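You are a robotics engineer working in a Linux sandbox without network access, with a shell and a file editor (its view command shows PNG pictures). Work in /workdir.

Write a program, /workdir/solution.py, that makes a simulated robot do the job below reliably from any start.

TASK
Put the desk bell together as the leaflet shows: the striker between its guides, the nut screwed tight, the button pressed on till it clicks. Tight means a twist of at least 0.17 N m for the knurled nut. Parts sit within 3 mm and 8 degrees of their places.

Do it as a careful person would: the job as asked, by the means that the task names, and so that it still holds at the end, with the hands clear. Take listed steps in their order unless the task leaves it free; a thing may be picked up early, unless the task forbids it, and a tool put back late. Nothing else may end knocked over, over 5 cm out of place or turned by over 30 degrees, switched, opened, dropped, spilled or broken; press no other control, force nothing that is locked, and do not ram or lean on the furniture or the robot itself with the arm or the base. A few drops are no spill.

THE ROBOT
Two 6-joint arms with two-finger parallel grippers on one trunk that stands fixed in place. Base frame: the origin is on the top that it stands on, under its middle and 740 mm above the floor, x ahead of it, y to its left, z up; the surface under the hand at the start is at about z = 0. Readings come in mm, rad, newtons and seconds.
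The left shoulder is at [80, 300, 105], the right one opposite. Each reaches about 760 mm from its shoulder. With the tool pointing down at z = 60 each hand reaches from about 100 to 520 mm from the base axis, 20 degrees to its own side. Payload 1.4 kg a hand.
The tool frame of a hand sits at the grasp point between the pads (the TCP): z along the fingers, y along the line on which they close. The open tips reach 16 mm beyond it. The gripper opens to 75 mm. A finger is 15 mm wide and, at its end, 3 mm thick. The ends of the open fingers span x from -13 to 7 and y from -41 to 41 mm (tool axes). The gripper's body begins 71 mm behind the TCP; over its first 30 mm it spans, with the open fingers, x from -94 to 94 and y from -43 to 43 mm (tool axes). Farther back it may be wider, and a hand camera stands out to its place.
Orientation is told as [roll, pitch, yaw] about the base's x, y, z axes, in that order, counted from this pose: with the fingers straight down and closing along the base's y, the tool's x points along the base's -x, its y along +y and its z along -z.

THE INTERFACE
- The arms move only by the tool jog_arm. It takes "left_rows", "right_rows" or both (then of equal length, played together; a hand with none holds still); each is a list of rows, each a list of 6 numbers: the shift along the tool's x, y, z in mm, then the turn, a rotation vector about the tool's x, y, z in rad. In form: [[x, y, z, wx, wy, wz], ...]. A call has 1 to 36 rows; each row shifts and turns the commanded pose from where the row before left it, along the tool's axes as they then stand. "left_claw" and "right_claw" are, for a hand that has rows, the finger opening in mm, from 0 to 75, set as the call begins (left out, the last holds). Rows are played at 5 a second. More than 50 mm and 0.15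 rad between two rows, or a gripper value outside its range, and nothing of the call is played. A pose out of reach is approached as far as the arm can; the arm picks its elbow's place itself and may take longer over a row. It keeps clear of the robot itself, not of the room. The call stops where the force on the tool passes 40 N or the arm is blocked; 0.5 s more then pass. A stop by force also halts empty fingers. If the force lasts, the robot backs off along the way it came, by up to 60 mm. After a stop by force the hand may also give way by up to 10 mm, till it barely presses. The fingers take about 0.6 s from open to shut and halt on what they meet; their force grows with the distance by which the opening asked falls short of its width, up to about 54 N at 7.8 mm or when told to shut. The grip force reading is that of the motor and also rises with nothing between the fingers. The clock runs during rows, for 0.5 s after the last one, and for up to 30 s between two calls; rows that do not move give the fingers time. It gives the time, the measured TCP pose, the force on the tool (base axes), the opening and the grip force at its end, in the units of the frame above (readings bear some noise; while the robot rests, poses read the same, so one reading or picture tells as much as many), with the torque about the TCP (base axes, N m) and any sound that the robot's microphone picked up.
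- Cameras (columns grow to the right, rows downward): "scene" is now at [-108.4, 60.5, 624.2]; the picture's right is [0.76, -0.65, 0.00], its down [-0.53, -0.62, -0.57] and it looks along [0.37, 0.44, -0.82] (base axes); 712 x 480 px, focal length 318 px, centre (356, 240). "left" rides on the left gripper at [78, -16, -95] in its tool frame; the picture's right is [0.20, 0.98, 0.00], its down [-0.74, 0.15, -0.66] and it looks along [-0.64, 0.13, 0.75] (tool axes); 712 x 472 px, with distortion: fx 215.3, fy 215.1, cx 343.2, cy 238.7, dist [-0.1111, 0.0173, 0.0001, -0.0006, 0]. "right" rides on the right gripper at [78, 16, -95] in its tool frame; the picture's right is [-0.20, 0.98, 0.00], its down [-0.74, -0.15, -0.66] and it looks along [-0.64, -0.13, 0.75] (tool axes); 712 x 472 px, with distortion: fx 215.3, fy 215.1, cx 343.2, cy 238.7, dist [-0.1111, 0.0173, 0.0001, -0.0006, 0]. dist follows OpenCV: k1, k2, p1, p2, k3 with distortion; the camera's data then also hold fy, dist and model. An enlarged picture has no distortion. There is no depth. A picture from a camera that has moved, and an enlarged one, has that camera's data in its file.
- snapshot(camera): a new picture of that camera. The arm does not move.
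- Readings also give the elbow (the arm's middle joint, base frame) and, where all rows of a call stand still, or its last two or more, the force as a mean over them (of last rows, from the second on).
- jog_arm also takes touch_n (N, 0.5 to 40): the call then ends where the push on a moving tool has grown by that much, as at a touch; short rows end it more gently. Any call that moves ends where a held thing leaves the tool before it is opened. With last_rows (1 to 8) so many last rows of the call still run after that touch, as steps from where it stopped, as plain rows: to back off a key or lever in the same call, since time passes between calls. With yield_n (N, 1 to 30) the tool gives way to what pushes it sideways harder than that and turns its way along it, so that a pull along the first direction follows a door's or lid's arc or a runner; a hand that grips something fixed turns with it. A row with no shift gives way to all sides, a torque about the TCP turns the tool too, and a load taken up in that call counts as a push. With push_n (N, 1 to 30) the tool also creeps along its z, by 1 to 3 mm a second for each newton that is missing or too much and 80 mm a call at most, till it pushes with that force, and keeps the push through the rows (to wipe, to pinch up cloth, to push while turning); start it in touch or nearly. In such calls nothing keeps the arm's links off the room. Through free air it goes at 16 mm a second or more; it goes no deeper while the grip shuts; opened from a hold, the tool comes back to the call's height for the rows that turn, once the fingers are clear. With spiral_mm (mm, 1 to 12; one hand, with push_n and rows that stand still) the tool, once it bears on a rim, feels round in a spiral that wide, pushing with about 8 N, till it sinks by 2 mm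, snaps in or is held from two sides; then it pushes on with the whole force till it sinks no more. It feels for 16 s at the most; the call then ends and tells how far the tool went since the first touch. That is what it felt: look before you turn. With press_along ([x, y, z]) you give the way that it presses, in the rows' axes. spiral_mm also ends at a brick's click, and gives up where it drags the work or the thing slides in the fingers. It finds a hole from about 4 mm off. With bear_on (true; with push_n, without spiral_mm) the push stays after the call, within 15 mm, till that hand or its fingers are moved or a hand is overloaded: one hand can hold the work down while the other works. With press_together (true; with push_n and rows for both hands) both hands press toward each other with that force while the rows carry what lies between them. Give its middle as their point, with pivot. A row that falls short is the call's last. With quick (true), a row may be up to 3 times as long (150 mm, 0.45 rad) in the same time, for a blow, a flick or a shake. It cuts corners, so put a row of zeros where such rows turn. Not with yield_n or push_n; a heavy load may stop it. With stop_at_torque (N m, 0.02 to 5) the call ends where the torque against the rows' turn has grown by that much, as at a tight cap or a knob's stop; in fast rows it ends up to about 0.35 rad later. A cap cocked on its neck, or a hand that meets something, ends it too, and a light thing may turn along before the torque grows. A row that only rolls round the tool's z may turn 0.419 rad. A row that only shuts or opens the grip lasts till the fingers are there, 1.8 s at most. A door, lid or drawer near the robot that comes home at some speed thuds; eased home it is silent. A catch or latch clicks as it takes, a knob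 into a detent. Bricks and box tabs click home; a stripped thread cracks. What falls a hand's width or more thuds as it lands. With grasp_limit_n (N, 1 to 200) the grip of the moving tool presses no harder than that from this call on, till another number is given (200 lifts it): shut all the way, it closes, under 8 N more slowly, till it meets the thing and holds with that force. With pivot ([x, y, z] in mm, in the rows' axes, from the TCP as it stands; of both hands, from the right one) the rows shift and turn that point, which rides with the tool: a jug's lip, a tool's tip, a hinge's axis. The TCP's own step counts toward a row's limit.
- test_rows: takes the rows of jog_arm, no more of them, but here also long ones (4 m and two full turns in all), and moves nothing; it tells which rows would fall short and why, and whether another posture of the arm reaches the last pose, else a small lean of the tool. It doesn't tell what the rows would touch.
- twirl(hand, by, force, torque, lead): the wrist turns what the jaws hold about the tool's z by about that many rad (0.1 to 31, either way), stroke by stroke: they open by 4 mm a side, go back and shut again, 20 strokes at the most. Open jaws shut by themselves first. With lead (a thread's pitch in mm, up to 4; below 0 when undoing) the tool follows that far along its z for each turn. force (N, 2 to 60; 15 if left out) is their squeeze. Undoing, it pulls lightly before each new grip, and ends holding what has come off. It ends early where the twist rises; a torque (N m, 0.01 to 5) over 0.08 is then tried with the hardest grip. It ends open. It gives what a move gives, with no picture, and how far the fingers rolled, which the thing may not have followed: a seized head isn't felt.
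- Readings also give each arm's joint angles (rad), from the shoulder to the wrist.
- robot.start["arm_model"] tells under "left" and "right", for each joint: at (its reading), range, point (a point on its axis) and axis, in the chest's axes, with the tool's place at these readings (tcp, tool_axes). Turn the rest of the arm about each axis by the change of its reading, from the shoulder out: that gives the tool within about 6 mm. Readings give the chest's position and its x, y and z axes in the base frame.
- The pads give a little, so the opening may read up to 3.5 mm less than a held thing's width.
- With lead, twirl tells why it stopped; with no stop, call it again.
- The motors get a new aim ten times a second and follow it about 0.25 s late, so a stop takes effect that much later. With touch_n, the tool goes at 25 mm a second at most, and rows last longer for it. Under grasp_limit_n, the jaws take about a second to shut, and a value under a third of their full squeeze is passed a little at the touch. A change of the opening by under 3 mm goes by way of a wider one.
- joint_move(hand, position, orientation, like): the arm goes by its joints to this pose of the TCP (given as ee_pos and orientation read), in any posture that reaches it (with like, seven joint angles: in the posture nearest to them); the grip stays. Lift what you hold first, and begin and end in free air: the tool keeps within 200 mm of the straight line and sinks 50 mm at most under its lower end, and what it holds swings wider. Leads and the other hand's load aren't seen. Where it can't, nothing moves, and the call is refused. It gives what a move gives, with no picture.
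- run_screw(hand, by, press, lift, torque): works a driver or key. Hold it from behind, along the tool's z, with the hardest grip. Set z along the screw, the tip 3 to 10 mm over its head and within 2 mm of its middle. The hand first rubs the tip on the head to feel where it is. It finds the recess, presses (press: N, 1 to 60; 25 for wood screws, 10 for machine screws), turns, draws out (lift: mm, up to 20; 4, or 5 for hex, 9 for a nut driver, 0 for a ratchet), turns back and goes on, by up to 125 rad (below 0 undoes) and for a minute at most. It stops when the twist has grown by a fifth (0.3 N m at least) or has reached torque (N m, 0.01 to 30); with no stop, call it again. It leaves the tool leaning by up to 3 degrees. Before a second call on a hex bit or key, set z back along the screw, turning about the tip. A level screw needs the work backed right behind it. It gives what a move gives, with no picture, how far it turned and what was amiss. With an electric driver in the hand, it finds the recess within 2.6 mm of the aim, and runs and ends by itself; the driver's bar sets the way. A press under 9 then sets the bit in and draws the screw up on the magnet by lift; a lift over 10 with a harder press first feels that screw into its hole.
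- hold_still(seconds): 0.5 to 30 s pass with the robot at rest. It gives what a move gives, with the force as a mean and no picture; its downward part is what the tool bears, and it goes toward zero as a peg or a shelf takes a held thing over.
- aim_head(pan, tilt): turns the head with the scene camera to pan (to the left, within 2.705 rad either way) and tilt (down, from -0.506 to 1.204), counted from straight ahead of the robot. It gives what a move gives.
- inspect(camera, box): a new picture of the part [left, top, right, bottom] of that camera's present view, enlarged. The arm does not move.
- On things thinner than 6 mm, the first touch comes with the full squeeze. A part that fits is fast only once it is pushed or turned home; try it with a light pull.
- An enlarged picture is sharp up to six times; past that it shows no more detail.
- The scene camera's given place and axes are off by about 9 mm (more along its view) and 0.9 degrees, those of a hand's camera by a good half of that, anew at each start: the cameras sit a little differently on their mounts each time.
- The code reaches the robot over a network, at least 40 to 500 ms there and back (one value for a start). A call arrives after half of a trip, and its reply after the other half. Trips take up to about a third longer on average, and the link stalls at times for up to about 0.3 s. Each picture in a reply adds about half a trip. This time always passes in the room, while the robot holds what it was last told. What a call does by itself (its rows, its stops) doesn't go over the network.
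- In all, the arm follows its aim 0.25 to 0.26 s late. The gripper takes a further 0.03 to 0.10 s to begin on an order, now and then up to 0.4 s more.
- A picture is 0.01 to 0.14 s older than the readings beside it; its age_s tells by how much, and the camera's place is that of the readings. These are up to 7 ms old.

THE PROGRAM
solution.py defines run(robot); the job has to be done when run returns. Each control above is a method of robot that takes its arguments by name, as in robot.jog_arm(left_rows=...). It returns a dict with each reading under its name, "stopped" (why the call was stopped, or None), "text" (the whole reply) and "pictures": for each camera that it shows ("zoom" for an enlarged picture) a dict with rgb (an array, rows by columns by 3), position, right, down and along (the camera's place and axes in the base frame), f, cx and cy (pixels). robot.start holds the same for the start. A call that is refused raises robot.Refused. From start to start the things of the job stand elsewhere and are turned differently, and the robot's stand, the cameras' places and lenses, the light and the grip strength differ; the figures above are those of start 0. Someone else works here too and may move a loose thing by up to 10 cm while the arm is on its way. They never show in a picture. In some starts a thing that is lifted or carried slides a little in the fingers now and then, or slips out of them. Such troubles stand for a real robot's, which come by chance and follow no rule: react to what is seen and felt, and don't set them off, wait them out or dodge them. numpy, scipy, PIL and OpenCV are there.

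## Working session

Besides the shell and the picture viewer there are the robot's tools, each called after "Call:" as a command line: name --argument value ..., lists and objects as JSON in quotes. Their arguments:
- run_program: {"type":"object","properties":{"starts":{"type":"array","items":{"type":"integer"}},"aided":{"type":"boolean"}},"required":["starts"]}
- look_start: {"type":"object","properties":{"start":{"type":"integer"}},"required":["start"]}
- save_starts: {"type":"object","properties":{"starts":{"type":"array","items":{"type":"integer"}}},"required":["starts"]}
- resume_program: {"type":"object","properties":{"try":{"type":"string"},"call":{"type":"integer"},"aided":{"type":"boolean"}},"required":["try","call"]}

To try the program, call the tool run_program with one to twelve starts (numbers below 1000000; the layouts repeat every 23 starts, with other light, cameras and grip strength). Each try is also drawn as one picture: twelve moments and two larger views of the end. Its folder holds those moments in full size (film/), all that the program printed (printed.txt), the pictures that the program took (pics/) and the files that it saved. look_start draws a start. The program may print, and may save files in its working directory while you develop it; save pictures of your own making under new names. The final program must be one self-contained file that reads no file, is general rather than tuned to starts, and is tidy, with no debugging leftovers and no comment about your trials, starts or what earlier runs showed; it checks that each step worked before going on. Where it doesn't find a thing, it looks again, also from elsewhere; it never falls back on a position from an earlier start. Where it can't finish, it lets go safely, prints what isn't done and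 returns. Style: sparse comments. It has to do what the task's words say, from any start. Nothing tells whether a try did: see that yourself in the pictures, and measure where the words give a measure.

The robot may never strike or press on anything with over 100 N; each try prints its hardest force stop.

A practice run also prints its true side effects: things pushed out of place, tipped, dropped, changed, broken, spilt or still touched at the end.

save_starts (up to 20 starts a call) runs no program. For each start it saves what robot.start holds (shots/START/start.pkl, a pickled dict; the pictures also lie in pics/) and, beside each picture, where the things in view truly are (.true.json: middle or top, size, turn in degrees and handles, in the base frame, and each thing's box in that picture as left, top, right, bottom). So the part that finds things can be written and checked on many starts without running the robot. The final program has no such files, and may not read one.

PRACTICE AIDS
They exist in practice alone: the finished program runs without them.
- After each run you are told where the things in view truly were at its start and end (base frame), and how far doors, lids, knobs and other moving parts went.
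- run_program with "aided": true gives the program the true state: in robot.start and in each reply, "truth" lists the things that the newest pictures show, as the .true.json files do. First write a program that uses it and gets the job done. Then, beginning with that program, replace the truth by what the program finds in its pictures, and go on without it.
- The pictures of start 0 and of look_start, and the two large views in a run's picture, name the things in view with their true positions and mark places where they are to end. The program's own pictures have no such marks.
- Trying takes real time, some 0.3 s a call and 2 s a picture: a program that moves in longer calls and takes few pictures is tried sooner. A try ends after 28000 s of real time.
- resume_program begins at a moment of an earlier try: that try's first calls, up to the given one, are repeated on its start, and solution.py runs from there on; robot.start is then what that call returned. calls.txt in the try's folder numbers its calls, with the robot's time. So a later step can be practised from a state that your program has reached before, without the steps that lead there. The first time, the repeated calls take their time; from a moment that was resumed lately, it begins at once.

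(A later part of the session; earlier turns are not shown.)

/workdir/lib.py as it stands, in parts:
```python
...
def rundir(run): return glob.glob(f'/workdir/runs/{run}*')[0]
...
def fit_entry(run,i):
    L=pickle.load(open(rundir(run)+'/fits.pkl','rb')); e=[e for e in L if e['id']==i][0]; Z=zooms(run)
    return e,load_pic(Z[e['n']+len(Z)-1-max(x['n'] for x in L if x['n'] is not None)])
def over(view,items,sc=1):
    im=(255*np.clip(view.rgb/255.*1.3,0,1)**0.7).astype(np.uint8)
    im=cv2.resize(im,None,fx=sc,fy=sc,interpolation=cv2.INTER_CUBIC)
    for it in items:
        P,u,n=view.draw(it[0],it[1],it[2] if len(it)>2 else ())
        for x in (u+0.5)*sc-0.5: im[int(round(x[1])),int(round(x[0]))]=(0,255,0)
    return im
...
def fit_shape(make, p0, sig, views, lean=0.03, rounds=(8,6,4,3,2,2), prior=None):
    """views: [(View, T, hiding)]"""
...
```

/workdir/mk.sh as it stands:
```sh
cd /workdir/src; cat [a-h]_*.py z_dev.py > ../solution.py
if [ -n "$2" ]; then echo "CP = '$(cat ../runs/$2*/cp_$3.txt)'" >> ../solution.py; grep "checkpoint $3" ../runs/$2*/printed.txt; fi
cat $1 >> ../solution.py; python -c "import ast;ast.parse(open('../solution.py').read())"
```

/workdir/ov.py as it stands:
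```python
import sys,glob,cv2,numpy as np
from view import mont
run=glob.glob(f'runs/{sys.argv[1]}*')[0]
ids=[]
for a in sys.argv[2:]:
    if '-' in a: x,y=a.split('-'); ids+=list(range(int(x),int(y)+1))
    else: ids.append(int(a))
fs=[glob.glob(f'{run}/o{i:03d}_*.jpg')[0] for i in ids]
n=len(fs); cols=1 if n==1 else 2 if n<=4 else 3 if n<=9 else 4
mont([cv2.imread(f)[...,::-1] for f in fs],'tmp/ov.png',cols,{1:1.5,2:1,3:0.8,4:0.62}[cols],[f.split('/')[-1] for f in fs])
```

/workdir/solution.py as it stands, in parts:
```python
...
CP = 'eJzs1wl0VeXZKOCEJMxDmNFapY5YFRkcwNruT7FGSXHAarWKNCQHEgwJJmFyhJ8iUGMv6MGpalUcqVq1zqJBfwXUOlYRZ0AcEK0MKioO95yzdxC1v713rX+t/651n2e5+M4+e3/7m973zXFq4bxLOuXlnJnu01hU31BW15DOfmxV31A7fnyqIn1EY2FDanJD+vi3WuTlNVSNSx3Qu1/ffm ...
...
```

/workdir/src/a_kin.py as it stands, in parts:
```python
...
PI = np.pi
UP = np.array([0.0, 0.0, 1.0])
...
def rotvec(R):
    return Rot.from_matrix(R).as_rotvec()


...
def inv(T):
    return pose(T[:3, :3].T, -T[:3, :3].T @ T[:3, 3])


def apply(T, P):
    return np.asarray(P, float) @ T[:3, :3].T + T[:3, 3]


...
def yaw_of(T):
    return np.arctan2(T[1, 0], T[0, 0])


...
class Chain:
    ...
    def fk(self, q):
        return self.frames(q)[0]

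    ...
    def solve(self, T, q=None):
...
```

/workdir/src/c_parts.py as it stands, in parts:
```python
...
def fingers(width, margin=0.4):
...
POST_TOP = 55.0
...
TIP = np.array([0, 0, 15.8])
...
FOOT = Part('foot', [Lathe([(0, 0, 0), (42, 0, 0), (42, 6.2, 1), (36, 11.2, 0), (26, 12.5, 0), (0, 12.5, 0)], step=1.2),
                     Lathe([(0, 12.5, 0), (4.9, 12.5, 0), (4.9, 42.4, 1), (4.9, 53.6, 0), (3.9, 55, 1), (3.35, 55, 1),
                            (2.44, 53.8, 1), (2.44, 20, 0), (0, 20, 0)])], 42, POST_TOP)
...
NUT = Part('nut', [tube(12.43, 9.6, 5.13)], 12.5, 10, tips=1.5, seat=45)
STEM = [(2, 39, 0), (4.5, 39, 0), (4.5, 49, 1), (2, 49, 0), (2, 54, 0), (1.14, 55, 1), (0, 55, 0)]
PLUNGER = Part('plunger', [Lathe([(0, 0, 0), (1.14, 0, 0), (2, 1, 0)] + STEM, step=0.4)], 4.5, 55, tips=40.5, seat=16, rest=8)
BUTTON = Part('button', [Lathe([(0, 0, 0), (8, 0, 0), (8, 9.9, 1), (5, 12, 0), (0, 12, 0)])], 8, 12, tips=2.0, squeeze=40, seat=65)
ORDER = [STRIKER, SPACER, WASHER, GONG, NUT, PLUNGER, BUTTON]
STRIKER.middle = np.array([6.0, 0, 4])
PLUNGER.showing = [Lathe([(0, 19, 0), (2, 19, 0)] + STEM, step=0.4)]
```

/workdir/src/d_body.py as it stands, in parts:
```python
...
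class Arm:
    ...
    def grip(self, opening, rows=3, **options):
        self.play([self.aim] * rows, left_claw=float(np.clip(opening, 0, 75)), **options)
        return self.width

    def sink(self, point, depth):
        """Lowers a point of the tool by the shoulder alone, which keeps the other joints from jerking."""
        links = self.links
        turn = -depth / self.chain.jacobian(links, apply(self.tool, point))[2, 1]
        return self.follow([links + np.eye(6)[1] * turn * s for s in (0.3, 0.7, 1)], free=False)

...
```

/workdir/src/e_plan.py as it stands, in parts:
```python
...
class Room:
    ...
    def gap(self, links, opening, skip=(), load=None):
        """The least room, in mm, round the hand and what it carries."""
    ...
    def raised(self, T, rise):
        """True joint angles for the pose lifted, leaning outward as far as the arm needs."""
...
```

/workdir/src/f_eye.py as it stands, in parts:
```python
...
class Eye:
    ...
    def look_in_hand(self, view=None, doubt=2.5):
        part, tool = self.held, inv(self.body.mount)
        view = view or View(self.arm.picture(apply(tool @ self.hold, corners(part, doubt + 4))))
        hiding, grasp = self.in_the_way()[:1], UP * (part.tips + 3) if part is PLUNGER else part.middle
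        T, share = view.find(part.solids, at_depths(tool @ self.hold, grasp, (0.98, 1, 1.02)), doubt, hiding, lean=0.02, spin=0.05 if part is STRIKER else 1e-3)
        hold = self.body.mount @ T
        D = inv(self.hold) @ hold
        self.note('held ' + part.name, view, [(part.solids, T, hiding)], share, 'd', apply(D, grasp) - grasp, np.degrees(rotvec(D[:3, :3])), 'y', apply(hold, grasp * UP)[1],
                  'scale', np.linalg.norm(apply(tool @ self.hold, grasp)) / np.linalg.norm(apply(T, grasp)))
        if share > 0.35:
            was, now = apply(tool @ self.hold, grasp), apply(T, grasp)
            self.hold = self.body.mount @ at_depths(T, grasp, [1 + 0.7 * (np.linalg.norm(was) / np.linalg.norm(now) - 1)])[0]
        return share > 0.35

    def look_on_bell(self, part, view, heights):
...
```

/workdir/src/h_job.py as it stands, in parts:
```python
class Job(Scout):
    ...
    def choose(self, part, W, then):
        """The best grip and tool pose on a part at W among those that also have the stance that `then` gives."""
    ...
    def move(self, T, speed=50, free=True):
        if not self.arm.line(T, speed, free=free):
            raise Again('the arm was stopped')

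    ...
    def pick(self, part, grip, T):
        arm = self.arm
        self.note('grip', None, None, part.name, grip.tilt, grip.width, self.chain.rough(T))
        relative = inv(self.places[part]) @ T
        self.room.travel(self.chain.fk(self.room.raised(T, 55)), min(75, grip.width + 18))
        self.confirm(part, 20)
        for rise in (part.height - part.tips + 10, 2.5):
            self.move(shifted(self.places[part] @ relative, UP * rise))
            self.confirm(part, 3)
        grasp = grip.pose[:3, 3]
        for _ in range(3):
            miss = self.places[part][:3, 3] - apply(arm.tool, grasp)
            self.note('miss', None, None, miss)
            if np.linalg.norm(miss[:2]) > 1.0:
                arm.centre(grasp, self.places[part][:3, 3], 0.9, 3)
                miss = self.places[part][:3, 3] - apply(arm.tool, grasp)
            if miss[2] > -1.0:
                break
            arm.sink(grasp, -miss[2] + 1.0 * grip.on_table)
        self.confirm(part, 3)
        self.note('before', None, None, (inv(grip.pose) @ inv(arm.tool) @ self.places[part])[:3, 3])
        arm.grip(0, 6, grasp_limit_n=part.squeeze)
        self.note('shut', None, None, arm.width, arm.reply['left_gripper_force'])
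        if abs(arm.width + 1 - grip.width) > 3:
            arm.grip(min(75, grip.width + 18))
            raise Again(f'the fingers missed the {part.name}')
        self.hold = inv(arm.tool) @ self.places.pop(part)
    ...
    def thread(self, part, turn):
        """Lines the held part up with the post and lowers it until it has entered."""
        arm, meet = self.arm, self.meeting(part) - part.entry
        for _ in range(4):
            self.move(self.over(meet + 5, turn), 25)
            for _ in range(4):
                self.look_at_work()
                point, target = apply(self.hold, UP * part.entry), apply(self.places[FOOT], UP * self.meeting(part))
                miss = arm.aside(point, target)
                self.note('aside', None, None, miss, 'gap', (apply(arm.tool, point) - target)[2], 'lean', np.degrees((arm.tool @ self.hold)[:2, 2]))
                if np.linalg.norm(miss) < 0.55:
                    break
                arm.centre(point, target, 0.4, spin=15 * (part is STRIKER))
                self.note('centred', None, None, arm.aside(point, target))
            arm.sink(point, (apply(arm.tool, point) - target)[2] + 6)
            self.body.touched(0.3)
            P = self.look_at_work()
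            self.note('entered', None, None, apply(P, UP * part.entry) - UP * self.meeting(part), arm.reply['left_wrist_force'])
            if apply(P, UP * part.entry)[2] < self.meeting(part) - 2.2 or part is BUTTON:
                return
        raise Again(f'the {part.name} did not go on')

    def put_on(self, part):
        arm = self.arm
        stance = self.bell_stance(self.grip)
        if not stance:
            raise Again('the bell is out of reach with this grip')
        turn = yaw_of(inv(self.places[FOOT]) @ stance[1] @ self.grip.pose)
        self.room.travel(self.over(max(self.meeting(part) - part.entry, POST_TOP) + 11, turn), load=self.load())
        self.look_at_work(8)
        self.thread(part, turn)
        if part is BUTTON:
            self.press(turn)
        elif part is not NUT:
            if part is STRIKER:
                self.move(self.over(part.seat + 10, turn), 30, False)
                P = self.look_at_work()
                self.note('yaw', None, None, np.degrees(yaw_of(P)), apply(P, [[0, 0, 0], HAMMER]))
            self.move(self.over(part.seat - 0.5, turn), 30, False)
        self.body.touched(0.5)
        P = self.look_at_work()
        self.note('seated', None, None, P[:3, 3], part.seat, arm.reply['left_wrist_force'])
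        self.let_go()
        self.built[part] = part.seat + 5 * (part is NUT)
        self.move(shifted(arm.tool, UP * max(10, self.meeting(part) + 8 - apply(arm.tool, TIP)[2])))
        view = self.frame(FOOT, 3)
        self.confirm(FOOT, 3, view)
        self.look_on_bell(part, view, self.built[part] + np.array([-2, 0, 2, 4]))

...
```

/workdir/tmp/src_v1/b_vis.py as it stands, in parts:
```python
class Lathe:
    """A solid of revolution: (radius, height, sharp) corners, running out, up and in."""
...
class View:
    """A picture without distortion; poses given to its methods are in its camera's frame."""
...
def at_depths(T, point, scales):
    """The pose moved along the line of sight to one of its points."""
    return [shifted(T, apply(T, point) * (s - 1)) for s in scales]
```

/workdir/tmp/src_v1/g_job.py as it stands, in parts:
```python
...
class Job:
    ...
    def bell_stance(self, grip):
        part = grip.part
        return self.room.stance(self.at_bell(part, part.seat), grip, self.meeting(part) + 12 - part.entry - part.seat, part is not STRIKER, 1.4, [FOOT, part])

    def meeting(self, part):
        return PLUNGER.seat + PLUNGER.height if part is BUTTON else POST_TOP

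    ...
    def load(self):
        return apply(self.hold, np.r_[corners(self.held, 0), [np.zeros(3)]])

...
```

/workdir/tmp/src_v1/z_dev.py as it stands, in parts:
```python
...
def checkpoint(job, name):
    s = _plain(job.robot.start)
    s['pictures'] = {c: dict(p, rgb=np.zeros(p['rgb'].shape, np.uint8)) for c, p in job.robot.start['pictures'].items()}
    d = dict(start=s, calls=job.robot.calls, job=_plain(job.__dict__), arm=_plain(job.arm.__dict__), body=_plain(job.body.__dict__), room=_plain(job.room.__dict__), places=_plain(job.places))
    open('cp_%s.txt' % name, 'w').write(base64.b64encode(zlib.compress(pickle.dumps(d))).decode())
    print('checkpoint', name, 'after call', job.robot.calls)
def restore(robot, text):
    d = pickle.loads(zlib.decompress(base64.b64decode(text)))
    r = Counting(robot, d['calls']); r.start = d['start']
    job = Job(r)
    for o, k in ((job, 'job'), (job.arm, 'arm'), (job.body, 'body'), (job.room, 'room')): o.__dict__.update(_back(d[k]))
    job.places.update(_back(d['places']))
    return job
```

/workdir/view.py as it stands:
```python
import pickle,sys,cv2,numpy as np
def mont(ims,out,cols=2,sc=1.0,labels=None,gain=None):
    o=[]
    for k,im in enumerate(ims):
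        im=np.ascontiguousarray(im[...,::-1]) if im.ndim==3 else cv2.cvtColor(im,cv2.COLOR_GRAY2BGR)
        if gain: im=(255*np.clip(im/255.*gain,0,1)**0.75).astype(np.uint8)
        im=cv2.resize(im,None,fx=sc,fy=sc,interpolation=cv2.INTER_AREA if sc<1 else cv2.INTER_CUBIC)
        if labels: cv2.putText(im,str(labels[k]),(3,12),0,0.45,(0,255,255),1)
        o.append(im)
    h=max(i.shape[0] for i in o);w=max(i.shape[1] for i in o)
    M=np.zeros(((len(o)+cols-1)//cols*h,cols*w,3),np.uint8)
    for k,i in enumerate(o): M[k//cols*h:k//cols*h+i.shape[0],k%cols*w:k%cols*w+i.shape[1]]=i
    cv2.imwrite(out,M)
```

```bash
cd /workdir && ls runs; tail -60 runs/025_start0/printed.txt | cut -c1-260
```

```text
002_start1
004_start0
005_start0
006_start0
006_start2
007_start0
008_start0
008_start23
009_start0
009_start23
010_start0
011_start14
011_start19
012_start0
013_start0
014_start0
015_start0
016_start0
017_start0
018_start0
019_start0
020_start0
021_start0
022_start0
023_start0
024_start0
025_start0
 501.9 [43] plunger 0.639 True [584.26 546.42   8.  ] -131.000 moved [-2.11 -1.33  0.04] sur 8.110 scale 1.016
 503.4 [44] plunger 0.617 True [584.45 545.95   8.01] -131.000 moved [ 0.19 -0.47  0.01] sur 6.138 scale 1.001
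 503.4 miss [ 1.61 -0.02  2.8 ]
 506.8 [45] plunger 0.606 True [585.33 545.24   8.01] -131.000 moved [ 0.88 -0.71 -0.  ] sur 14.260 scale 0.988
 506.8 before [-2.6  -0.    4.73]
 510.1 shut 7.500 34.200
 510.1 [46] held plunger 0.549 d [-3.83  0.28 -0.91] [ 0.45 -0.    0.  ] y 0.860 scale 0.971
 511.8 [47] held plunger 0.681 d [-2.22  0.65 -0.82] [-0.05  0.23  0.  ] y 0.774 scale 0.981
checkpoint pickedplunger after call 355
 519.5 [48] held plunger 0.703 d [-6.23  1.46 -2.38] [ 0.35 -0.01 -0.  ] y 1.563 scale 0.950
 519.5 [49] foot 0.630 True [380.76 319.42  -0.14] -31.664 moved [0.93 0.36 0.19] sur 8.161 scale 0.997
 521.8 [50] held plunger 0.672 d [-3.48  0.95 -1.39] [ 0.1  -0.12 -0.  ] y 1.417 scale 0.972
 521.8 [51] foot 0.607 True [381.23 318.94  -0.23] -31.664 moved [ 0.47 -0.47 -0.09] sur 20.428 scale 0.996
 521.8 aside [1.23 0.64] gap 5.224 lean [-0.15 -0.09]
 525.9 centred [-0.11  0.38]
 525.9 [52] held plunger 0.708 d [-4.9   1.25 -1.63] [0.03 0.33 0.  ] y 1.765 scale 0.962
 525.9 [53] foot 0.611 True [380.99 318.55  -0.22] -31.664 moved [-0.24 -0.39  0.01] sur 7.430 scale 0.999
 525.9 aside [-1.15  1.73] gap 5.150 lean [-1.38  0.26]
 529.0 centred [-0.38 -0.07]
 529.0 [54] held plunger 0.708 d [ 0.18  0.   -0.15] [ 0.14 -0.11  0.  ] y 1.251 scale 1.001
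 529.0 [55] foot 0.625 True [381.01 318.35  -0.21] -31.664 moved [ 0.02 -0.2   0.01] sur 2.347 scale 1.000
 529.0 aside [-0.21 -0.36] gap 4.456 lean [-0.95 -0.12]
 531.2 [56] held plunger 0.771 d [-0.66  0.19 -0.25] [-0.3   0.14  0.  ] y 1.336 scale 0.995
 531.2 [57] foot 0.622 True [380.82 318.37  -0.24] -31.664 moved [-0.19  0.02 -0.03] sur 4.679 scale 0.998
 531.2 entered [ 0.09 -0.21 -3.33] [-2.6, -1.0, 2.8]
 534.1 [58] held plunger 0.546 d [-1.46 -1.16  2.48] [-0.63  0.1  -0.  ] y 2.896 scale 0.998
 534.1 [59] foot 0.592 True [381.64 319.49  -0.34] -31.664 moved [ 0.82  1.12 -0.1 ] sur 22.033 scale 0.998
 534.1 seated [ 13.57 -13.89  50.58] 16 [-0.5, -0.9, 14.6]
 537.5 [60] foot 0.502 True [381.37 319.11  -0.31] -31.664 moved [-0.27 -0.38  0.03] sur 4.885 scale 0.999
 537.5 [61] on bell plunger 0.171 [ 0.74  0.71 13.33] [ 5.15 -3.86  9.89] [0.03 0.03 0.  ]
checkpoint plunger after call 374
 537.5 grip button -0.300 16 [-0.42 -0.18  2.53  1.06  1.44  0.44]
 552.1 [62] button 0.825 True [158.51 300.2   -0.  ] 129.000 moved [ 3.51  3.2  -0.  ] sur 0.032 scale 0.999
 553.8 [63] button 0.798 True [158.19 300.22  -0.01] 129.000 moved [-0.32  0.02 -0.  ] sur 0.790 scale 0.999
 555.3 [64] button 0.835 True [158.4  300.47  -0.02] 129.000 moved [ 0.21  0.26 -0.01] sur 2.761 scale 0.997
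 555.3 miss [ 1.08 -0.91 -3.32]
 558.0 miss [ 0.66 -1.24 -0.04]
 561.2 [65] button 0.789 True [158.55 300.47  -0.04] 129.000 moved [ 0.16 -0.01 -0.02] sur 1.141 scale 0.996
 561.2 before [ 1.05  1.93 -0.08]
 563.9 shut 14.600 32.400
 563.9 [66] held button 0.844 d [ 0.   -0.16 -0.22] [ 0.35 -0.33 -0.  ] y 0.112 scale 0.998
 565.5 [67] held button 0.879 d [ 0.01 -0.1  -0.2 ] [-0.17 -0.05  0.  ] y 0.076 scale 0.998
checkpoint pickedbutton after call 434
Traceback (most recent call last):
  File "solution.py", line 1246, in run
    job.put_on(part)
    ~~~~~~~~~~^^^^^^
  File "solution.py", line 1064, in put_on
    self.room.travel(self.over(max(self.meeting(part) - part.entry, POST_TOP) + 11, turn), load=self.load())
    ~~~~~~~~~~~~~~~~^^^^^^^^^^^^^^^^^^^^^^^^^^^^^^^^^^^^^^^^^^^^^^^^^^^^^^^^^^^^^^^^^^^^^^^^^^^^^^^^^^^^^^^^
  File "solution.py", line 785, in travel
    stations, path = self.way(B, max(opening or 0, self.arm.width), load), []
                     ~~~~~~~~^^^^^^^^^^^^^^^^^^^^^^^^^^^^^^^^^^^^^^^^^^^^
  File "solution.py", line 779, in way
    raise Again('no clear way for the arm')
<run_path>.Again: no clear way for the arm
```

View /workdir/start0/pics/000_scene.png

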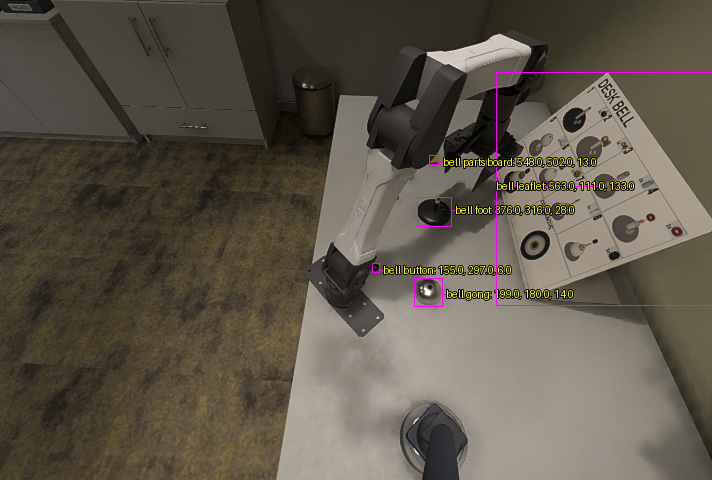

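```bash
cd /workdir && python - <<'E'
import json
for t in json.load(open('shots/0/pics/000_left.true.json'))['things']: print(t)
for t in json.load(open('shots/1/pics/000_left.true.json'))['things']: print(t)
E
tail -25 runs/025_start0/calls.txt | cut -c1-220; ls runs/025_start0 | grep -v jpg
```

```text
{'name': 'bell foot', 'centre': [376.0, 316.0, 28.0], 'size': [84.0, 84.0, 55.0], 'yaw': -31.0, 'tilt': 0, 'foot_top_z': [0.0, 55.0], 'box': [331, 79, 424, 174]}
{'name': 'bell striker', 'centre': [333.0, 417.0, 8.0], 'size': [33.0, 17.0, 15.0], 'yaw': 178.0, 'tilt': 0, 'foot_top_z': [0.0, 15.0], 'box': [474, 87, 515, 130]}
{'name': 'bell spacer', 'centre': [422.0, 439.0, 11.0], 'size': [17.0, 16.0, 22.0], 'yaw': 176.0, 'tilt': 0, 'foot_top_z': [0.0, 22.0], 'box': [458, 187, 482, 210]}
{'name': 'fibre washer', 'centre': [515.0, 464.0, 16.0], 'size': [22.0, 21.0, 4.0], 'yaw': -131.0, 'tilt': 0, 'foot_top_z': [14.0, 18.0], 'box': [443, 252, 460, 265]}
{'name': 'bell gong', 'centre': [199.0, 180.0, 14.0], 'size': [58.0, 58.0, 28.0], 'yaw': 120.0, 'tilt': 0, 'foot_top_z': [0.0, 28.0]}
{'name': 'bell plunger', 'centre': [581.0, 539.0, 36.0], 'size': [9.0, 9.0, 55.0], 'yaw': -131.0, 'tilt': 2, 'foot_top_z': [8.0, 63.0], 'box': [472, 294, 484, 313]}
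{'name': 'knurled nut', 'centre': [257.0, 392.0, 5.0], 'size': [25.0, 24.0, 10.0], 'yaw': -163.0, 'tilt': 0, 'foot_top_z': [0.0, 10.0], 'box': [497, -5, 539, 18]}
{'name': 'bell button', 'centre': [155.0, 297.0, 6.0], 'size': [16.0, 16.0, 12.0], 'yaw': 129.0, 'tilt': 0, 'foot_top_z': [0.0, 12.0]}
{'name': 'bell leaflet', 'centre': [563.0, 111.0, 133.0], 'size': [420.0, 193.0, 265.0], 'yaw': -135.0, 'tilt': 0, 'foot_top_z': [0.0, 265.0], 'box': [-89, 22, 341, 526]}
{'name': 'bell parts board', 'centre': [548.0, 502.0, 13.0], 'size': [150.0, 60.0, 26.0], 'yaw': -131.0, 'tilt': 0, 'foot_top_z': [0.0, 26.0], 'box': [428, 232, 491, 299]}
{'name': 'bell foot', 'centre': [280.0, 373.0, 28.0], 'size': [84.0, 84.0, 55.0], 'yaw': -81.0, 'tilt': 0, 'foot_top_z': [0.0, 55.0], 'box': [69, 148, 158, 225]}
{'name': 'bell striker', 'centre': [419.0, 412.0, 8.0], 'size': [33.0, 17.0, 15.0], 'yaw': 60.0, 'tilt': 0, 'foot_top_z': [0.0, 15.0], 'box': [167, 269, 185, 284]}
{'name': 'bell spacer', 'centre': [530.0, 391.0, 11.0], 'size': [17.0, 16.0, 22.0], 'yaw': -171.0, 'tilt': 0, 'foot_top_z': [0.0, 22.0]}
{'name': 'bell gong', 'centre': [242.0, 221.0, 14.0], 'size': [58.0, 58.0, 28.0], 'yaw': 153.0, 'tilt': 0, 'foot_top_z': [0.0, 28.0], 'box': [-39, 123, -21, 150]}
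{'name': 'bell plunger', 'centre': [578.0, 538.0, 36.0], 'size': [9.0, 9.0, 55.0], 'yaw': -152.0, 'tilt': 2, 'foot_top_z': [8.0, 63.0], 'box': [247, 349, 259, 371]}
{'name': 'knurled nut', 'centre': [311.0, 278.0, 5.0], 'size': [25.0, 24.0, 10.0], 'yaw': -50.0, 'tilt': 0, 'foot_top_z': [0.0, 10.0], 'box': [36, 186, 71, 209]}
{'name': 'bell button', 'centre': [144.0, 317.0, 6.0], 'size': [16.0, 16.0, 12.0], 'yaw': -152.0, 'tilt': 0, 'foot_top_z': [0.0, 12.0]}
{'name': 'bell parts board', 'centre': [534.0, 515.0, 13.0], 'size': [150.0, 60.0, 26.0], 'yaw': -152.0, 'tilt': 0, 'foot_top_z': [0.0, 26.0], 'box': [250, 320, 279, 354]}
412 543.4 s test_rows
413 543.5 s test_rows
414 543.6 s test_rows
415 543.8 s test_rows
416 543.9 s test_rows
417 544.1 s test_rows
418 544.2 s test_rows
419 552.1 s jog_arm
420 552.2 s inspect
421 553.8 s jog_arm
422 553.9 s inspect
423 555.3 s jog_arm
424 555.4 s inspect
425 556.6 s jog_arm
426 558.0 s jog_arm
427 559.1 s jog_arm
428 560.1 s jog_arm
429 561.2 s jog_arm
430 561.3 s inspect
431 563.9 s jog_arm
432 564.0 s inspect
433 565.5 s jog_arm
434 565.7 s inspect
435 566.0 s test_rows
436 566.1 s test_rows
calls.txt
cp_nut.txt
cp_pickedbutton.txt
cp_pickednut.txt
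cp_pickedplunger.txt
cp_plunger.txt
cp_tight.txt
film
film.png
fits.pkl
pics
printed.txt
solution.py
```

```bash
cd /workdir && cat > tmp/way.py <<'E'
import sys; sys.path.insert(0,'/workdir')
from lib import *
exec(open('/workdir/src/z_dev.py').read())
class Fake:
    start=None; Refused=Exception
    def test_rows(self,**k): print('test',len(k['left_rows'])); return {}
job=restore(Fake(),open(rundir('025')+'/cp_pickedbutton.txt').read())
job.robot._r.start=job.robot.start
arm=job.arm; part=BUTTON
print(arm.links, arm.tool, job.places.keys())
st=job.bell_stance(job.grip)
turn = yaw_of(inv(job.places[FOOT]) @ st[1] @ job.grip.pose)
B=job.over(max(job.meeting(part) - part.entry, POST_TOP) + 11, turn)
self=job.room; load=job.load(); opening=arm.width
A, a, b = self.arm.tool, self.arm.links, self.chain.solve(B)
low = [apply(T, np.r_[[TIP], load])[:, 2].min() for T in (A, B)]
print(low,[self.gap(q, opening, load=load) for q in (a, b)],a,b)
for height, inward in itertools.product((80, 110, 150, 200), (0, 1)):
    high = [self.raised(T, height - z) if z < height - 3 else q for T, z, q in zip((A, B), low, (a, b))]
    if any(q is None for q in high): print('none'); continue
    if inward:
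        drawn = [np.r_[q[0], -0.3, 1.75, 1.4, PI / 2, q[5]] for q in high]
        high = [high[0]] + drawn + [high[1]]
    across = np.concatenate([np.linspace(p, q, 2 + int(abs(q - p).max() / 0.07)) for p, q in zip(high, high[1:])])
    dip = min(apply(self.chain.fk(q), np.r_[[TIP], load])[:, 2].min() for q in across)
    print(height,inward,dip,np.array([self.gap(q, opening, load=load) for q in across]).round())
E
python tmp/way.py
```

```text
[-0.46 -0.18  2.43  1.2   1.44  0.44] [[ -0.58  -0.79  -0.21 159.37]
 [ -0.75   0.61  -0.25 304.79]
 [  0.33   0.02  -0.95  44.3 ]
 [  0.     0.     0.     1.  ]] dict_keys([<lib.Part object at 0x7fef04924050>])
[np.float64(25.54215791060101), np.float64(81.68666494425356)] [np.float64(35.48722950540376), np.float64(-0.9999999999998721)] [-0.46 -0.18  2.43  1.2   1.44  0.44] [ 0.1  -0.21  2.22  0.85  1.74 -2.6 ]
80 0 52.5413292208843 [38. 33. 24. 14.  6. -0. -4. -2.  3.  1. -2. -1.  4. 12. 22. 32. 43. 54. 57. 58. 59. 60. 60. 61. 61. 62. 62. 58. 56. 55. 48. 44. 39. 36. 32. 25. 19. 19. 19. 12.  5. -2. -5. -3. -1.]
80 1 80.00423948106396 [ 38.  47.  53.  60.  67.  75.  84.  92. 101. 101.  94.  89.  84.  81.  79.  78.  80.  77.  74.  73.  74.  76.  80.  85.  92.  99. 107. 108. 108. 106. 106. 106. 106. 107. 108. 109. 110. 111. 112.
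 113. 114. 115. 116. 117. 117. 118. 119. 120. 121. 122. 122. 123. 124. 124. 124. 109.  94.  78.  62.  46.  30.  15.  -1.]
none
none
none
none
none
none
```

```bash
cd /workdir && python - <<'E'
import re
def sub(f,a,b,n=1):
    s=open(f).read(); assert s.count(a)>=1,(f,a); open(f,'w').write(s.replace(a,b,n))
f='src/c_parts.py'
sub(f,"STEM = [(2, 39, 0), (4.5, 39, 0), (4.5, 49, 1), (2, 49, 0), (2, 54, 0), (1.14, 55, 1), (0, 55, 0)]",
      "STEM = [(1.86, 40.1, 0), (4.33, 40.1, 0), (4.33, 49.25, 1), (2, 49.25, 0), (2, 54.3, 0), (1.0, 55, 1), (0, 55, 0)]")
sub(f,"[Lathe([(0, 0, 0), (1.14, 0, 0), (2, 1, 0)] + STEM, step=0.4)], 4.5, 55, tips=40.5, seat=16, rest=8)",
      "[Lathe([(0, 0, 0), (1.05, 0, 0), (1.86, 1.15, 0)] + STEM, step=0.4)], 4.4, 55, tips=42, seat=14.9, rest=8)")
sub(f,"squeeze=40, seat=65)","squeeze=40, seat=64.2)")
sub(f,"[Lathe([(0, 19, 0), (2, 19, 0)] + STEM, step=0.4)]","[Lathe([(0, 19, 0), (1.86, 19, 0)] + STEM, step=0.4)]")
f='src/f_eye.py'
sub(f,"""        part, tool = self.held, inv(self.body.mount)
        view = view or""","""        part, tool, close = self.held, inv(self.body.mount), view is None
        view = view or""")
sub(f,"""        if share > 0.35:
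            was, now = apply(tool @ self.hold, grasp), apply(T, grasp)
            self.hold = self.body.mount @ at_depths(T, grasp, [1 + 0.7 * (np.linalg.norm(was) / np.linalg.norm(now) - 1)])[0]
        return share > 0.35
""","""        if share < 0.35:
            return False
        was, now = apply(tool @ self.hold, grasp), apply(T, grasp)
        scale = np.linalg.norm(was) / np.linalg.norm(now)
        slid = np.linalg.norm(now * scale - was) > 0.8 or np.linalg.norm(rotvec(D[:3, :3])) > 0.035
        if slid and not close:
            return self.look_in_hand(doubt=doubt + 2)
        self.hold = self.body.mount @ at_depths(T, grasp, [scale ** (0.4 if slid else 0.7 if close else 1)])[0]
        return True
""")
f='src/h_job.py'
sub(f,"""        relative = inv(self.places[part]) @ T
        self.room""","""        self.places[part], relative = T @ grip.pose, inv(grip.pose)
        self.room""")
sub(f,"""            if miss[2] > -1.0:
                break
""","""            if -1.0 < miss[2] < 2.0:
                break
""")
E
cat > src/t1.py <<'E'
def run(robot):
    job = restore(robot, CP)
    for part in ORDER[5:]:
        job.pick(part, *job.choose(part, job.places[part], job.for_bell))
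        checkpoint(job, 'picked' + part.name)
        job.put_on(part)
        checkpoint(job, part.name)
E
python - <<'E'
f='/workdir/src/h_job.py'
s=open(f).read()
s=s.replace("""            self.move(self.over(part.seat - 0.5, turn), 30, False)
""","""            tips = apply(inv(self.hold), TIP)[2]
            self.move(self.over(max(part.seat - 0.5, POST_TOP + 1.5 - tips if part is PLUNGER else 0), turn), 30, False)
""")
s=s.replace("""            arm.sink(point, (apply(arm.tool, point) - target)[2] + 6)""","""            arm.sink(point, (apply(arm.tool, point) - target)[2] + (9 if part is PLUNGER else 6))""")
s=s.replace("""< self.meeting(part) - 2.2 or part is BUTTON""","""< self.meeting(part) - (4.5 if part is PLUNGER else 2.2) or part is BUTTON""")
open(f,'w').write(s)
E
sh mk.sh t1.py 025 tight
```

```text
checkpoint tight after call 341
```

Call:
resume_program --try "025_start0" --call 341 --aided true

```text
start 0: the program crashed; ended at 565 s after 59 calls; force stops 0; side effects: bell plunger is still touched; bell plunger does not stay where it was left; picture: runs/026_start0/film.png
truly, at the start (base frame, mm): bell foot middle [376.0, 316.0, 28.0], turned -31.0 degrees; bell striker middle [333.0, 417.0, 8.0], turned 178.0 degrees; bell spacer middle [422.0, 439.0, 11.0], turned 176.0 degrees; fibre washer middle [515.0, 464.0, 16.0], turned -131.0 degrees; bell gong middle [199.0, 180.0, 14.0], turned 120.0 degrees; bell plunger middle [581.0, 539.0, 36.0], turned -131.0 degrees; knurled nut middle [257.0, 392.0, 5.0], turned -163.0 degrees; bell button middle [155.0, 297.0, 6.0], turned 129.0 degrees; bell leaflet middle [563.0, 111.0, 133.0], turned -135.0 degrees; bell parts board middle [548.0, 502.0, 13.0], turned -131.0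 degrees
truly, at the end (base frame, mm): bell foot middle [376.0, 316.0, 28.0], turned -39.0 degrees; bell gong middle [375.0, 315.0, 31.0], turned -117.0 degrees; bell plunger middle [378.0, 312.0, 82.0], turned 132.0 degrees; knurled nut middle [376.0, 316.0, 50.0], turned -125.0 degrees; bell button middle [155.0, 297.0, 6.0], turned 129.0 degrees; bell parts board middle [548.0, 502.0, 13.0], turned -131.0 degrees; bell leaflet middle [563.0, 111.0, 133.0], turned -135.0 degrees
 [-0.03 -0.2   0.02] sur 5.763 scale 1.000
 549.0 aside [1.77 0.91] gap 5.566 lean [ 0.39 -0.13]
 551.1 centred [-0.13  0.21]
 551.1 [21] held plunger 0.734 d [-3.87 -0.56 -1.43] [ 0.   -0.14  0.  ] y 0.130 scale 0.969
 551.1 [22] foot 0.604 True [380.99 319.71  -0.15] -31.664 moved [ 0.06 -0.1   0.01] sur 1.518 scale 0.999
 551.1 aside [0.02 0.07] gap 5.724 lean [-0.25 -0.57]
 553.3 [23] held plunger 0.742 d [-3.82 -0.55 -1.39] [-0.17 -0.08 -0.  ] y 0.134 scale 0.969
 553.3 [24] foot 0.609 True [381.09 319.75  -0.16] -31.664 moved [ 0.1   0.04 -0.01] sur 2.491 scale 0.998
 553.3 entered [ 0.42 -0.06  0.93] [-4.2, -1.3, 5.7]
 555.6 [25] held plunger 0.730 d [-3.77 -0.54 -1.39] [ 0.06 -0.17 -0.  ] y 0.143 scale 0.969
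 555.6 [26] foot 0.603 True [381.3  319.55  -0.17] -31.664 moved [ 0.21 -0.19 -0.  ] sur 4.265 scale 0.997
 555.6 aside [ 0.33 -0.16] gap 3.438 lean [ 0.03 -0.29]
 558.0 [27] held plunger 0.760 d [-3.26 -0.4  -1.14] [ 0.04 -0.18  0.  ] y 0.019 scale 0.974
 558.0 [28] foot 0.614 True [381.33 319.54  -0.18] -31.664 moved [ 0.04 -0.01 -0.01] sur 2.146 scale 0.998
 558.0 entered [-0.38  0.01  0.97] [-4.8, -0.3, 5.3]
 560.2 [29] held plunger 0.749 d [-3.48 -0.51 -1.27] [ 0.01 -0.16  0.  ] y 0.068 scale 0.972
 560.2 [30] foot 0.620 True [381.41 319.48  -0.2 ] -31.664 moved [ 0.08 -0.07 -0.02] sur 3.229 scale 0.997
 560.2 aside [0.09 1.06] gap 4.160 lean [ 0.   -0.03]
 562.2 centred [0.14 0.29]
 562.2 [31] held plunger 0.734 d [-3.2  -0.46 -1.08] [ 0.08 -0.26 -0.  ] y 0.045 scale 0.974
 562.2 [32] foot 0.620 True [381.39 319.56  -0.19] -31.664 moved [-0.02  0.08  0.  ] sur 2.110 scale 1.002
 562.2 aside [0.25 0.33] gap 4.849 lean [ 0.06 -0.18]
 564.4 [33] held plunger 0.751 d [-3.57 -0.47 -1.26] [-0.03 -0.24  0.  ] y 0.056 scale 0.971
 564.4 [34] foot 0.628 True [381.45 319.4   -0.19] -31.664 moved [ 0.06 -0.15  0.01] sur 1.242 scale 1.000
 564.4 entered [ 0.59 -0.58  1.1 ] [-4.3, -1.1, 6.4]
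Traceback (most recent call last):
  File "solution.py", line 1250, in run
    job.put_on(part)
    ~~~~~~~~~~^^^^^^
  File "solution.py", line 1071, in put_on
    self.thread(part, turn)
    ~~~~~~~~~~~^^^^^^^^^^^^
  File "solution.py", line 1061, in thread
    raise Again(f'the {part.name} did not go on')
<run_path>.Again: the plunger did not go on
```

```bash
cd /workdir && head -42 runs/026_start0/printed.txt | cut -c1-200; python ov.py 026 4 6 7 23
```

```text
 495.4 grip plunger 0.620 8.800 [-0.43  0.82  0.99  0.72  1.59  0.03]
 499.4 [1] plunger 0.780 True [580.89 543.84   8.07] -153.500 moved [-0.11  4.84  0.07] sur 5.848 scale 1.012
 501.1 [2] plunger 0.692 True [580.12 543.79   8.09] -153.500 moved [-0.77 -0.05  0.03] sur 2.599 scale 1.006
 502.7 [3] plunger 0.646 True [579.88 542.42   8.11] -153.500 moved [-0.24 -1.37  0.02] sur 10.291 scale 1.010
 502.7 miss [ 1.9  -0.51  4.8 ]
 506.2 miss [ 1.24 -0.12  4.1 ]
 507.5 miss [ 1.32 -0.09  4.  ]
 508.7 [4] plunger 0.646 True [579.01 542.63   8.12] -153.500 moved [-0.87  0.21  0.01] sur 9.459 scale 1.011
 508.7 before [-0.2   0.37  4.01]
 512.0 shut 7.500 34.500
 512.0 [5] held plunger 0.574 d [-3.23 -0.39 -0.55] [ 0.2  -0.07 -0.  ] y -0.120 scale 0.975
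 513.8 [6] held plunger 0.734 d [-1.32 -0.19 -0.42] [-0.03  0.84  0.  ] y -0.208 scale 0.989
checkpoint pickedplunger after call 357
 520.3 [7] held plunger 0.749 d [-3.44 -0.49 -1.39] [ 0.25 -0.22  0.  ] y 0.119 scale 0.972
 520.3 [8] foot 0.598 True [379.33 320.16  -0.11] -31.664 moved [-0.5   1.11  0.22] sur 6.424 scale 0.997
 522.6 [9] held plunger 0.760 d [-2.93 -0.37 -1.16] [-0.   -0.37 -0.  ] y 0.013 scale 0.976
 522.6 [10] foot 0.602 True [380.26 320.09  -0.14] -31.664 moved [ 0.94 -0.07 -0.03] sur 16.883 scale 0.998
 522.6 aside [ 2.83 -0.7 ] gap 2.999 lean [ 0.23 -0.24]
 528.7 centred [ 0.34 -0.4 ]
 528.7 [11] held plunger 0.743 d [-3.74 -0.55 -1.49] [ 0.   -0.09  0.  ] y 0.139 scale 0.969
 528.7 [12] foot 0.620 True [380.53 319.74  -0.15] -31.664 moved [ 0.27 -0.35 -0.01] sur 3.638 scale 0.997
 528.7 aside [ 0.57 -0.8 ] gap 3.503 lean [-0.01 -0.06]
 536.1 centred [ 0.28 -0.55]
 536.1 [13] held plunger 0.746 d [-3.82 -0.53 -1.47] [ 0.11 -0.24 -0.  ] y 0.138 scale 0.969
 536.1 [14] foot 0.623 True [380.7  319.67  -0.16] -31.664 moved [ 0.17 -0.07 -0.01] sur 3.044 scale 0.998
 536.1 aside [ 0.56 -0.45] gap 3.800 lean [ 0.27 -0.04]
 538.2 centred [ 0.19 -0.3 ]
 538.2 [15] held plunger 0.731 d [-4.34 -0.59 -1.65] [ 0.05 -0.13  0.  ] y 0.178 scale 0.965
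 538.2 [16] foot 0.617 True [380.82 319.49  -0.16] -31.664 moved [ 0.11 -0.18  0.  ] sur 4.422 scale 0.997
 538.2 aside [ 0.31 -0.6 ] gap 3.799 lean [ 0.14 -0.21]
 545.5 centred [-0.24 -0.94]
 546.7 [17] held plunger 0.719 d [-3.57 -0.49 -1.29] [-0.02 -0.1   0.  ] y 0.075 scale 0.971
 546.7 [18] foot 0.611 True [380.96 320.01  -0.18] -31.664 moved [ 0.14  0.53 -0.01] sur 7.975 scale 1.000
 546.7 entered [-0.01  0.87  1.18] [-3.4, -0.7, 6.9]
 549.0 [19] held plunger 0.730 d [-3.34 -0.48 -1.29] [ 0.17 -0.27 -0.  ] y 0.060 scale 0.973
 549.0 [20] foot 0.597 True [380.93 319.81  -0.16] -31.664 moved [-0.03 -0.2   0.02] sur 5.763 scale 1.000
 549.0 aside [1.77 0.91] gap 5.566 lean [ 0.39 -0.13]
 551.1 centred [-0.13  0.21]
 551.1 [21] held plunger 0.734 d [-3.87 -0.56 -1.43] [ 0.   -0.14  0.  ] y 0.130 scale 0.969
 551.1 [22] foot 0.604 True [380.99 319.71  -0.15] -31.664 moved [ 0.06 -0.1   0.01] sur 1.518 scale 0.999
 551.1 aside [0.02 0.07] gap 5.724 lean [-0.25 -0.57]
 553.3 [23] held plunger 0.742 d [-3.82 -0.55 -1.39] [-0.17 -0.08 -0.  ] y 0.134 scale 0.969
```

View /workdir/tmp/ov.png

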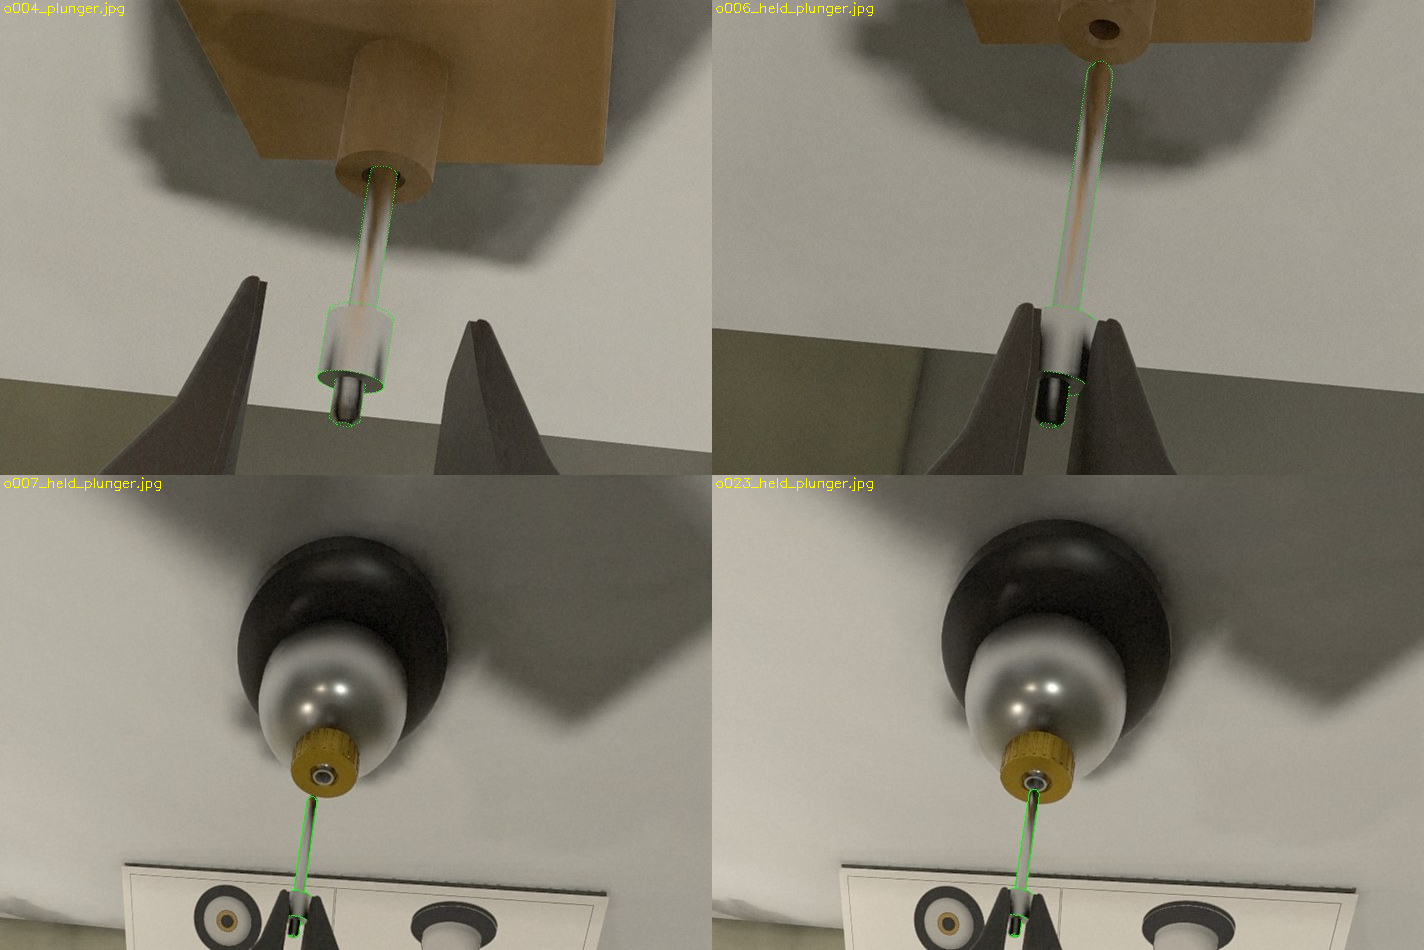

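```bash
cd /workdir && cat > tmp/pl.py <<'E'
import sys; sys.path.insert(0,'/workdir')
from lib import *
e,p=fit_entry('026',23); T=e['T']
Ts=[fit_entry('026',i)[0] for i in (7,9,11,13,15,17,19,21,23,25)]
for x in Ts: print(x['T'][:3,3], np.degrees(x['T'][:3,2]))
T=Ts[3]['T']
e6,p6=fit_entry('026',6); v=View(p6); print('6',e6['T'][:3,3],np.degrees(e6['T'][:3,2]))
hid=[(fingers(e6['width']),inv(e6['mount']))]
def make(p):
    rt,ch,rs,z0,rc,z1,rp,c2,rf=p
    return [Lathe([(0,0,0),(rt,0,0),(rs,ch,0),(rs,z0,0),(rc,z0,0),(rc,z1,1),(rp,z1,0),(rp,55-c2,0),(rf,55,1),(0,55,0)],step=0.25)]
p0=np.array([1.05,1.15,1.86,40.1,4.33,49.25,2,0.7,1.0])
g=UP*45; d0=np.linalg.norm(apply(T,g))
pr=lambda j,X: np.array([(np.linalg.norm(apply(X,g))-d0)/0.02])
p,T2=fit_shape(make,p0,np.full(9,1.0),[(v,T,hid)],lean=0.02,prior=pr,rounds=(6,4,3,2,2))
print(T2[0][:3,3],np.degrees(T2[0][:3,2]))
a=over(v,[(make(p),T2[0],hid)],2.5); 
b=cv2.resize((255*np.clip(v.rgb/255.*1.3,0,1)**0.7).astype(np.uint8),None,fx=2.5,fy=2.5,interpolation=cv2.INTER_CUBIC)
mont([a[50:1130,700:1150],b[50:1130,700:1150]],'tmp/ov.png',2)
E
python tmp/pl.py
```

```text
[  5.99 -57.56 143.02] [ -7.62  54.79 -14.94]
[  6.01 -57.58 142.17] [ -7.71  54.87 -14.57]
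[  6.08 -57.73 142.97] [ -7.75  54.89 -14.48]
[  6.02 -57.79 142.84] [ -7.7   54.97 -14.22]
[  5.99 -57.89 143.28] [ -7.67  55.01 -14.08]
[  6.   -57.76 142.36] [ -7.72  55.02 -13.99]
[  5.93 -57.83 141.92] [ -7.6   55.11 -13.69]
[  5.95 -57.92 142.36] [ -7.63  55.14 -13.56]
[  6.11 -57.88 142.25] [ -7.81  55.13 -13.5 ]
[  6.1  -57.93 142.07] [ -7.78  55.18 -13.33]
6 [  6.12 -57.17 140.47] [ -7.82  54.69 -15.18]
6 [ 1.3   1.24  1.88 40.07  4.58 49.23  2.02  0.64  0.75]
4 [ 1.32  1.71  1.89 40.13  4.61 49.29  2.02  0.51  0.58]
3 [ 1.36  2.11  1.91 40.15  4.57 49.34  2.    0.39  0.31]
2 [ 1.41  2.5   1.92 40.14  4.55 49.34  1.99  0.5   0.24]
2 [ 1.46  3.06  1.92 40.15  4.52 49.36  2.    0.46  0.24]
[  6.14 -57.84 142.8 ] [ -7.8   54.96 -14.18]
```

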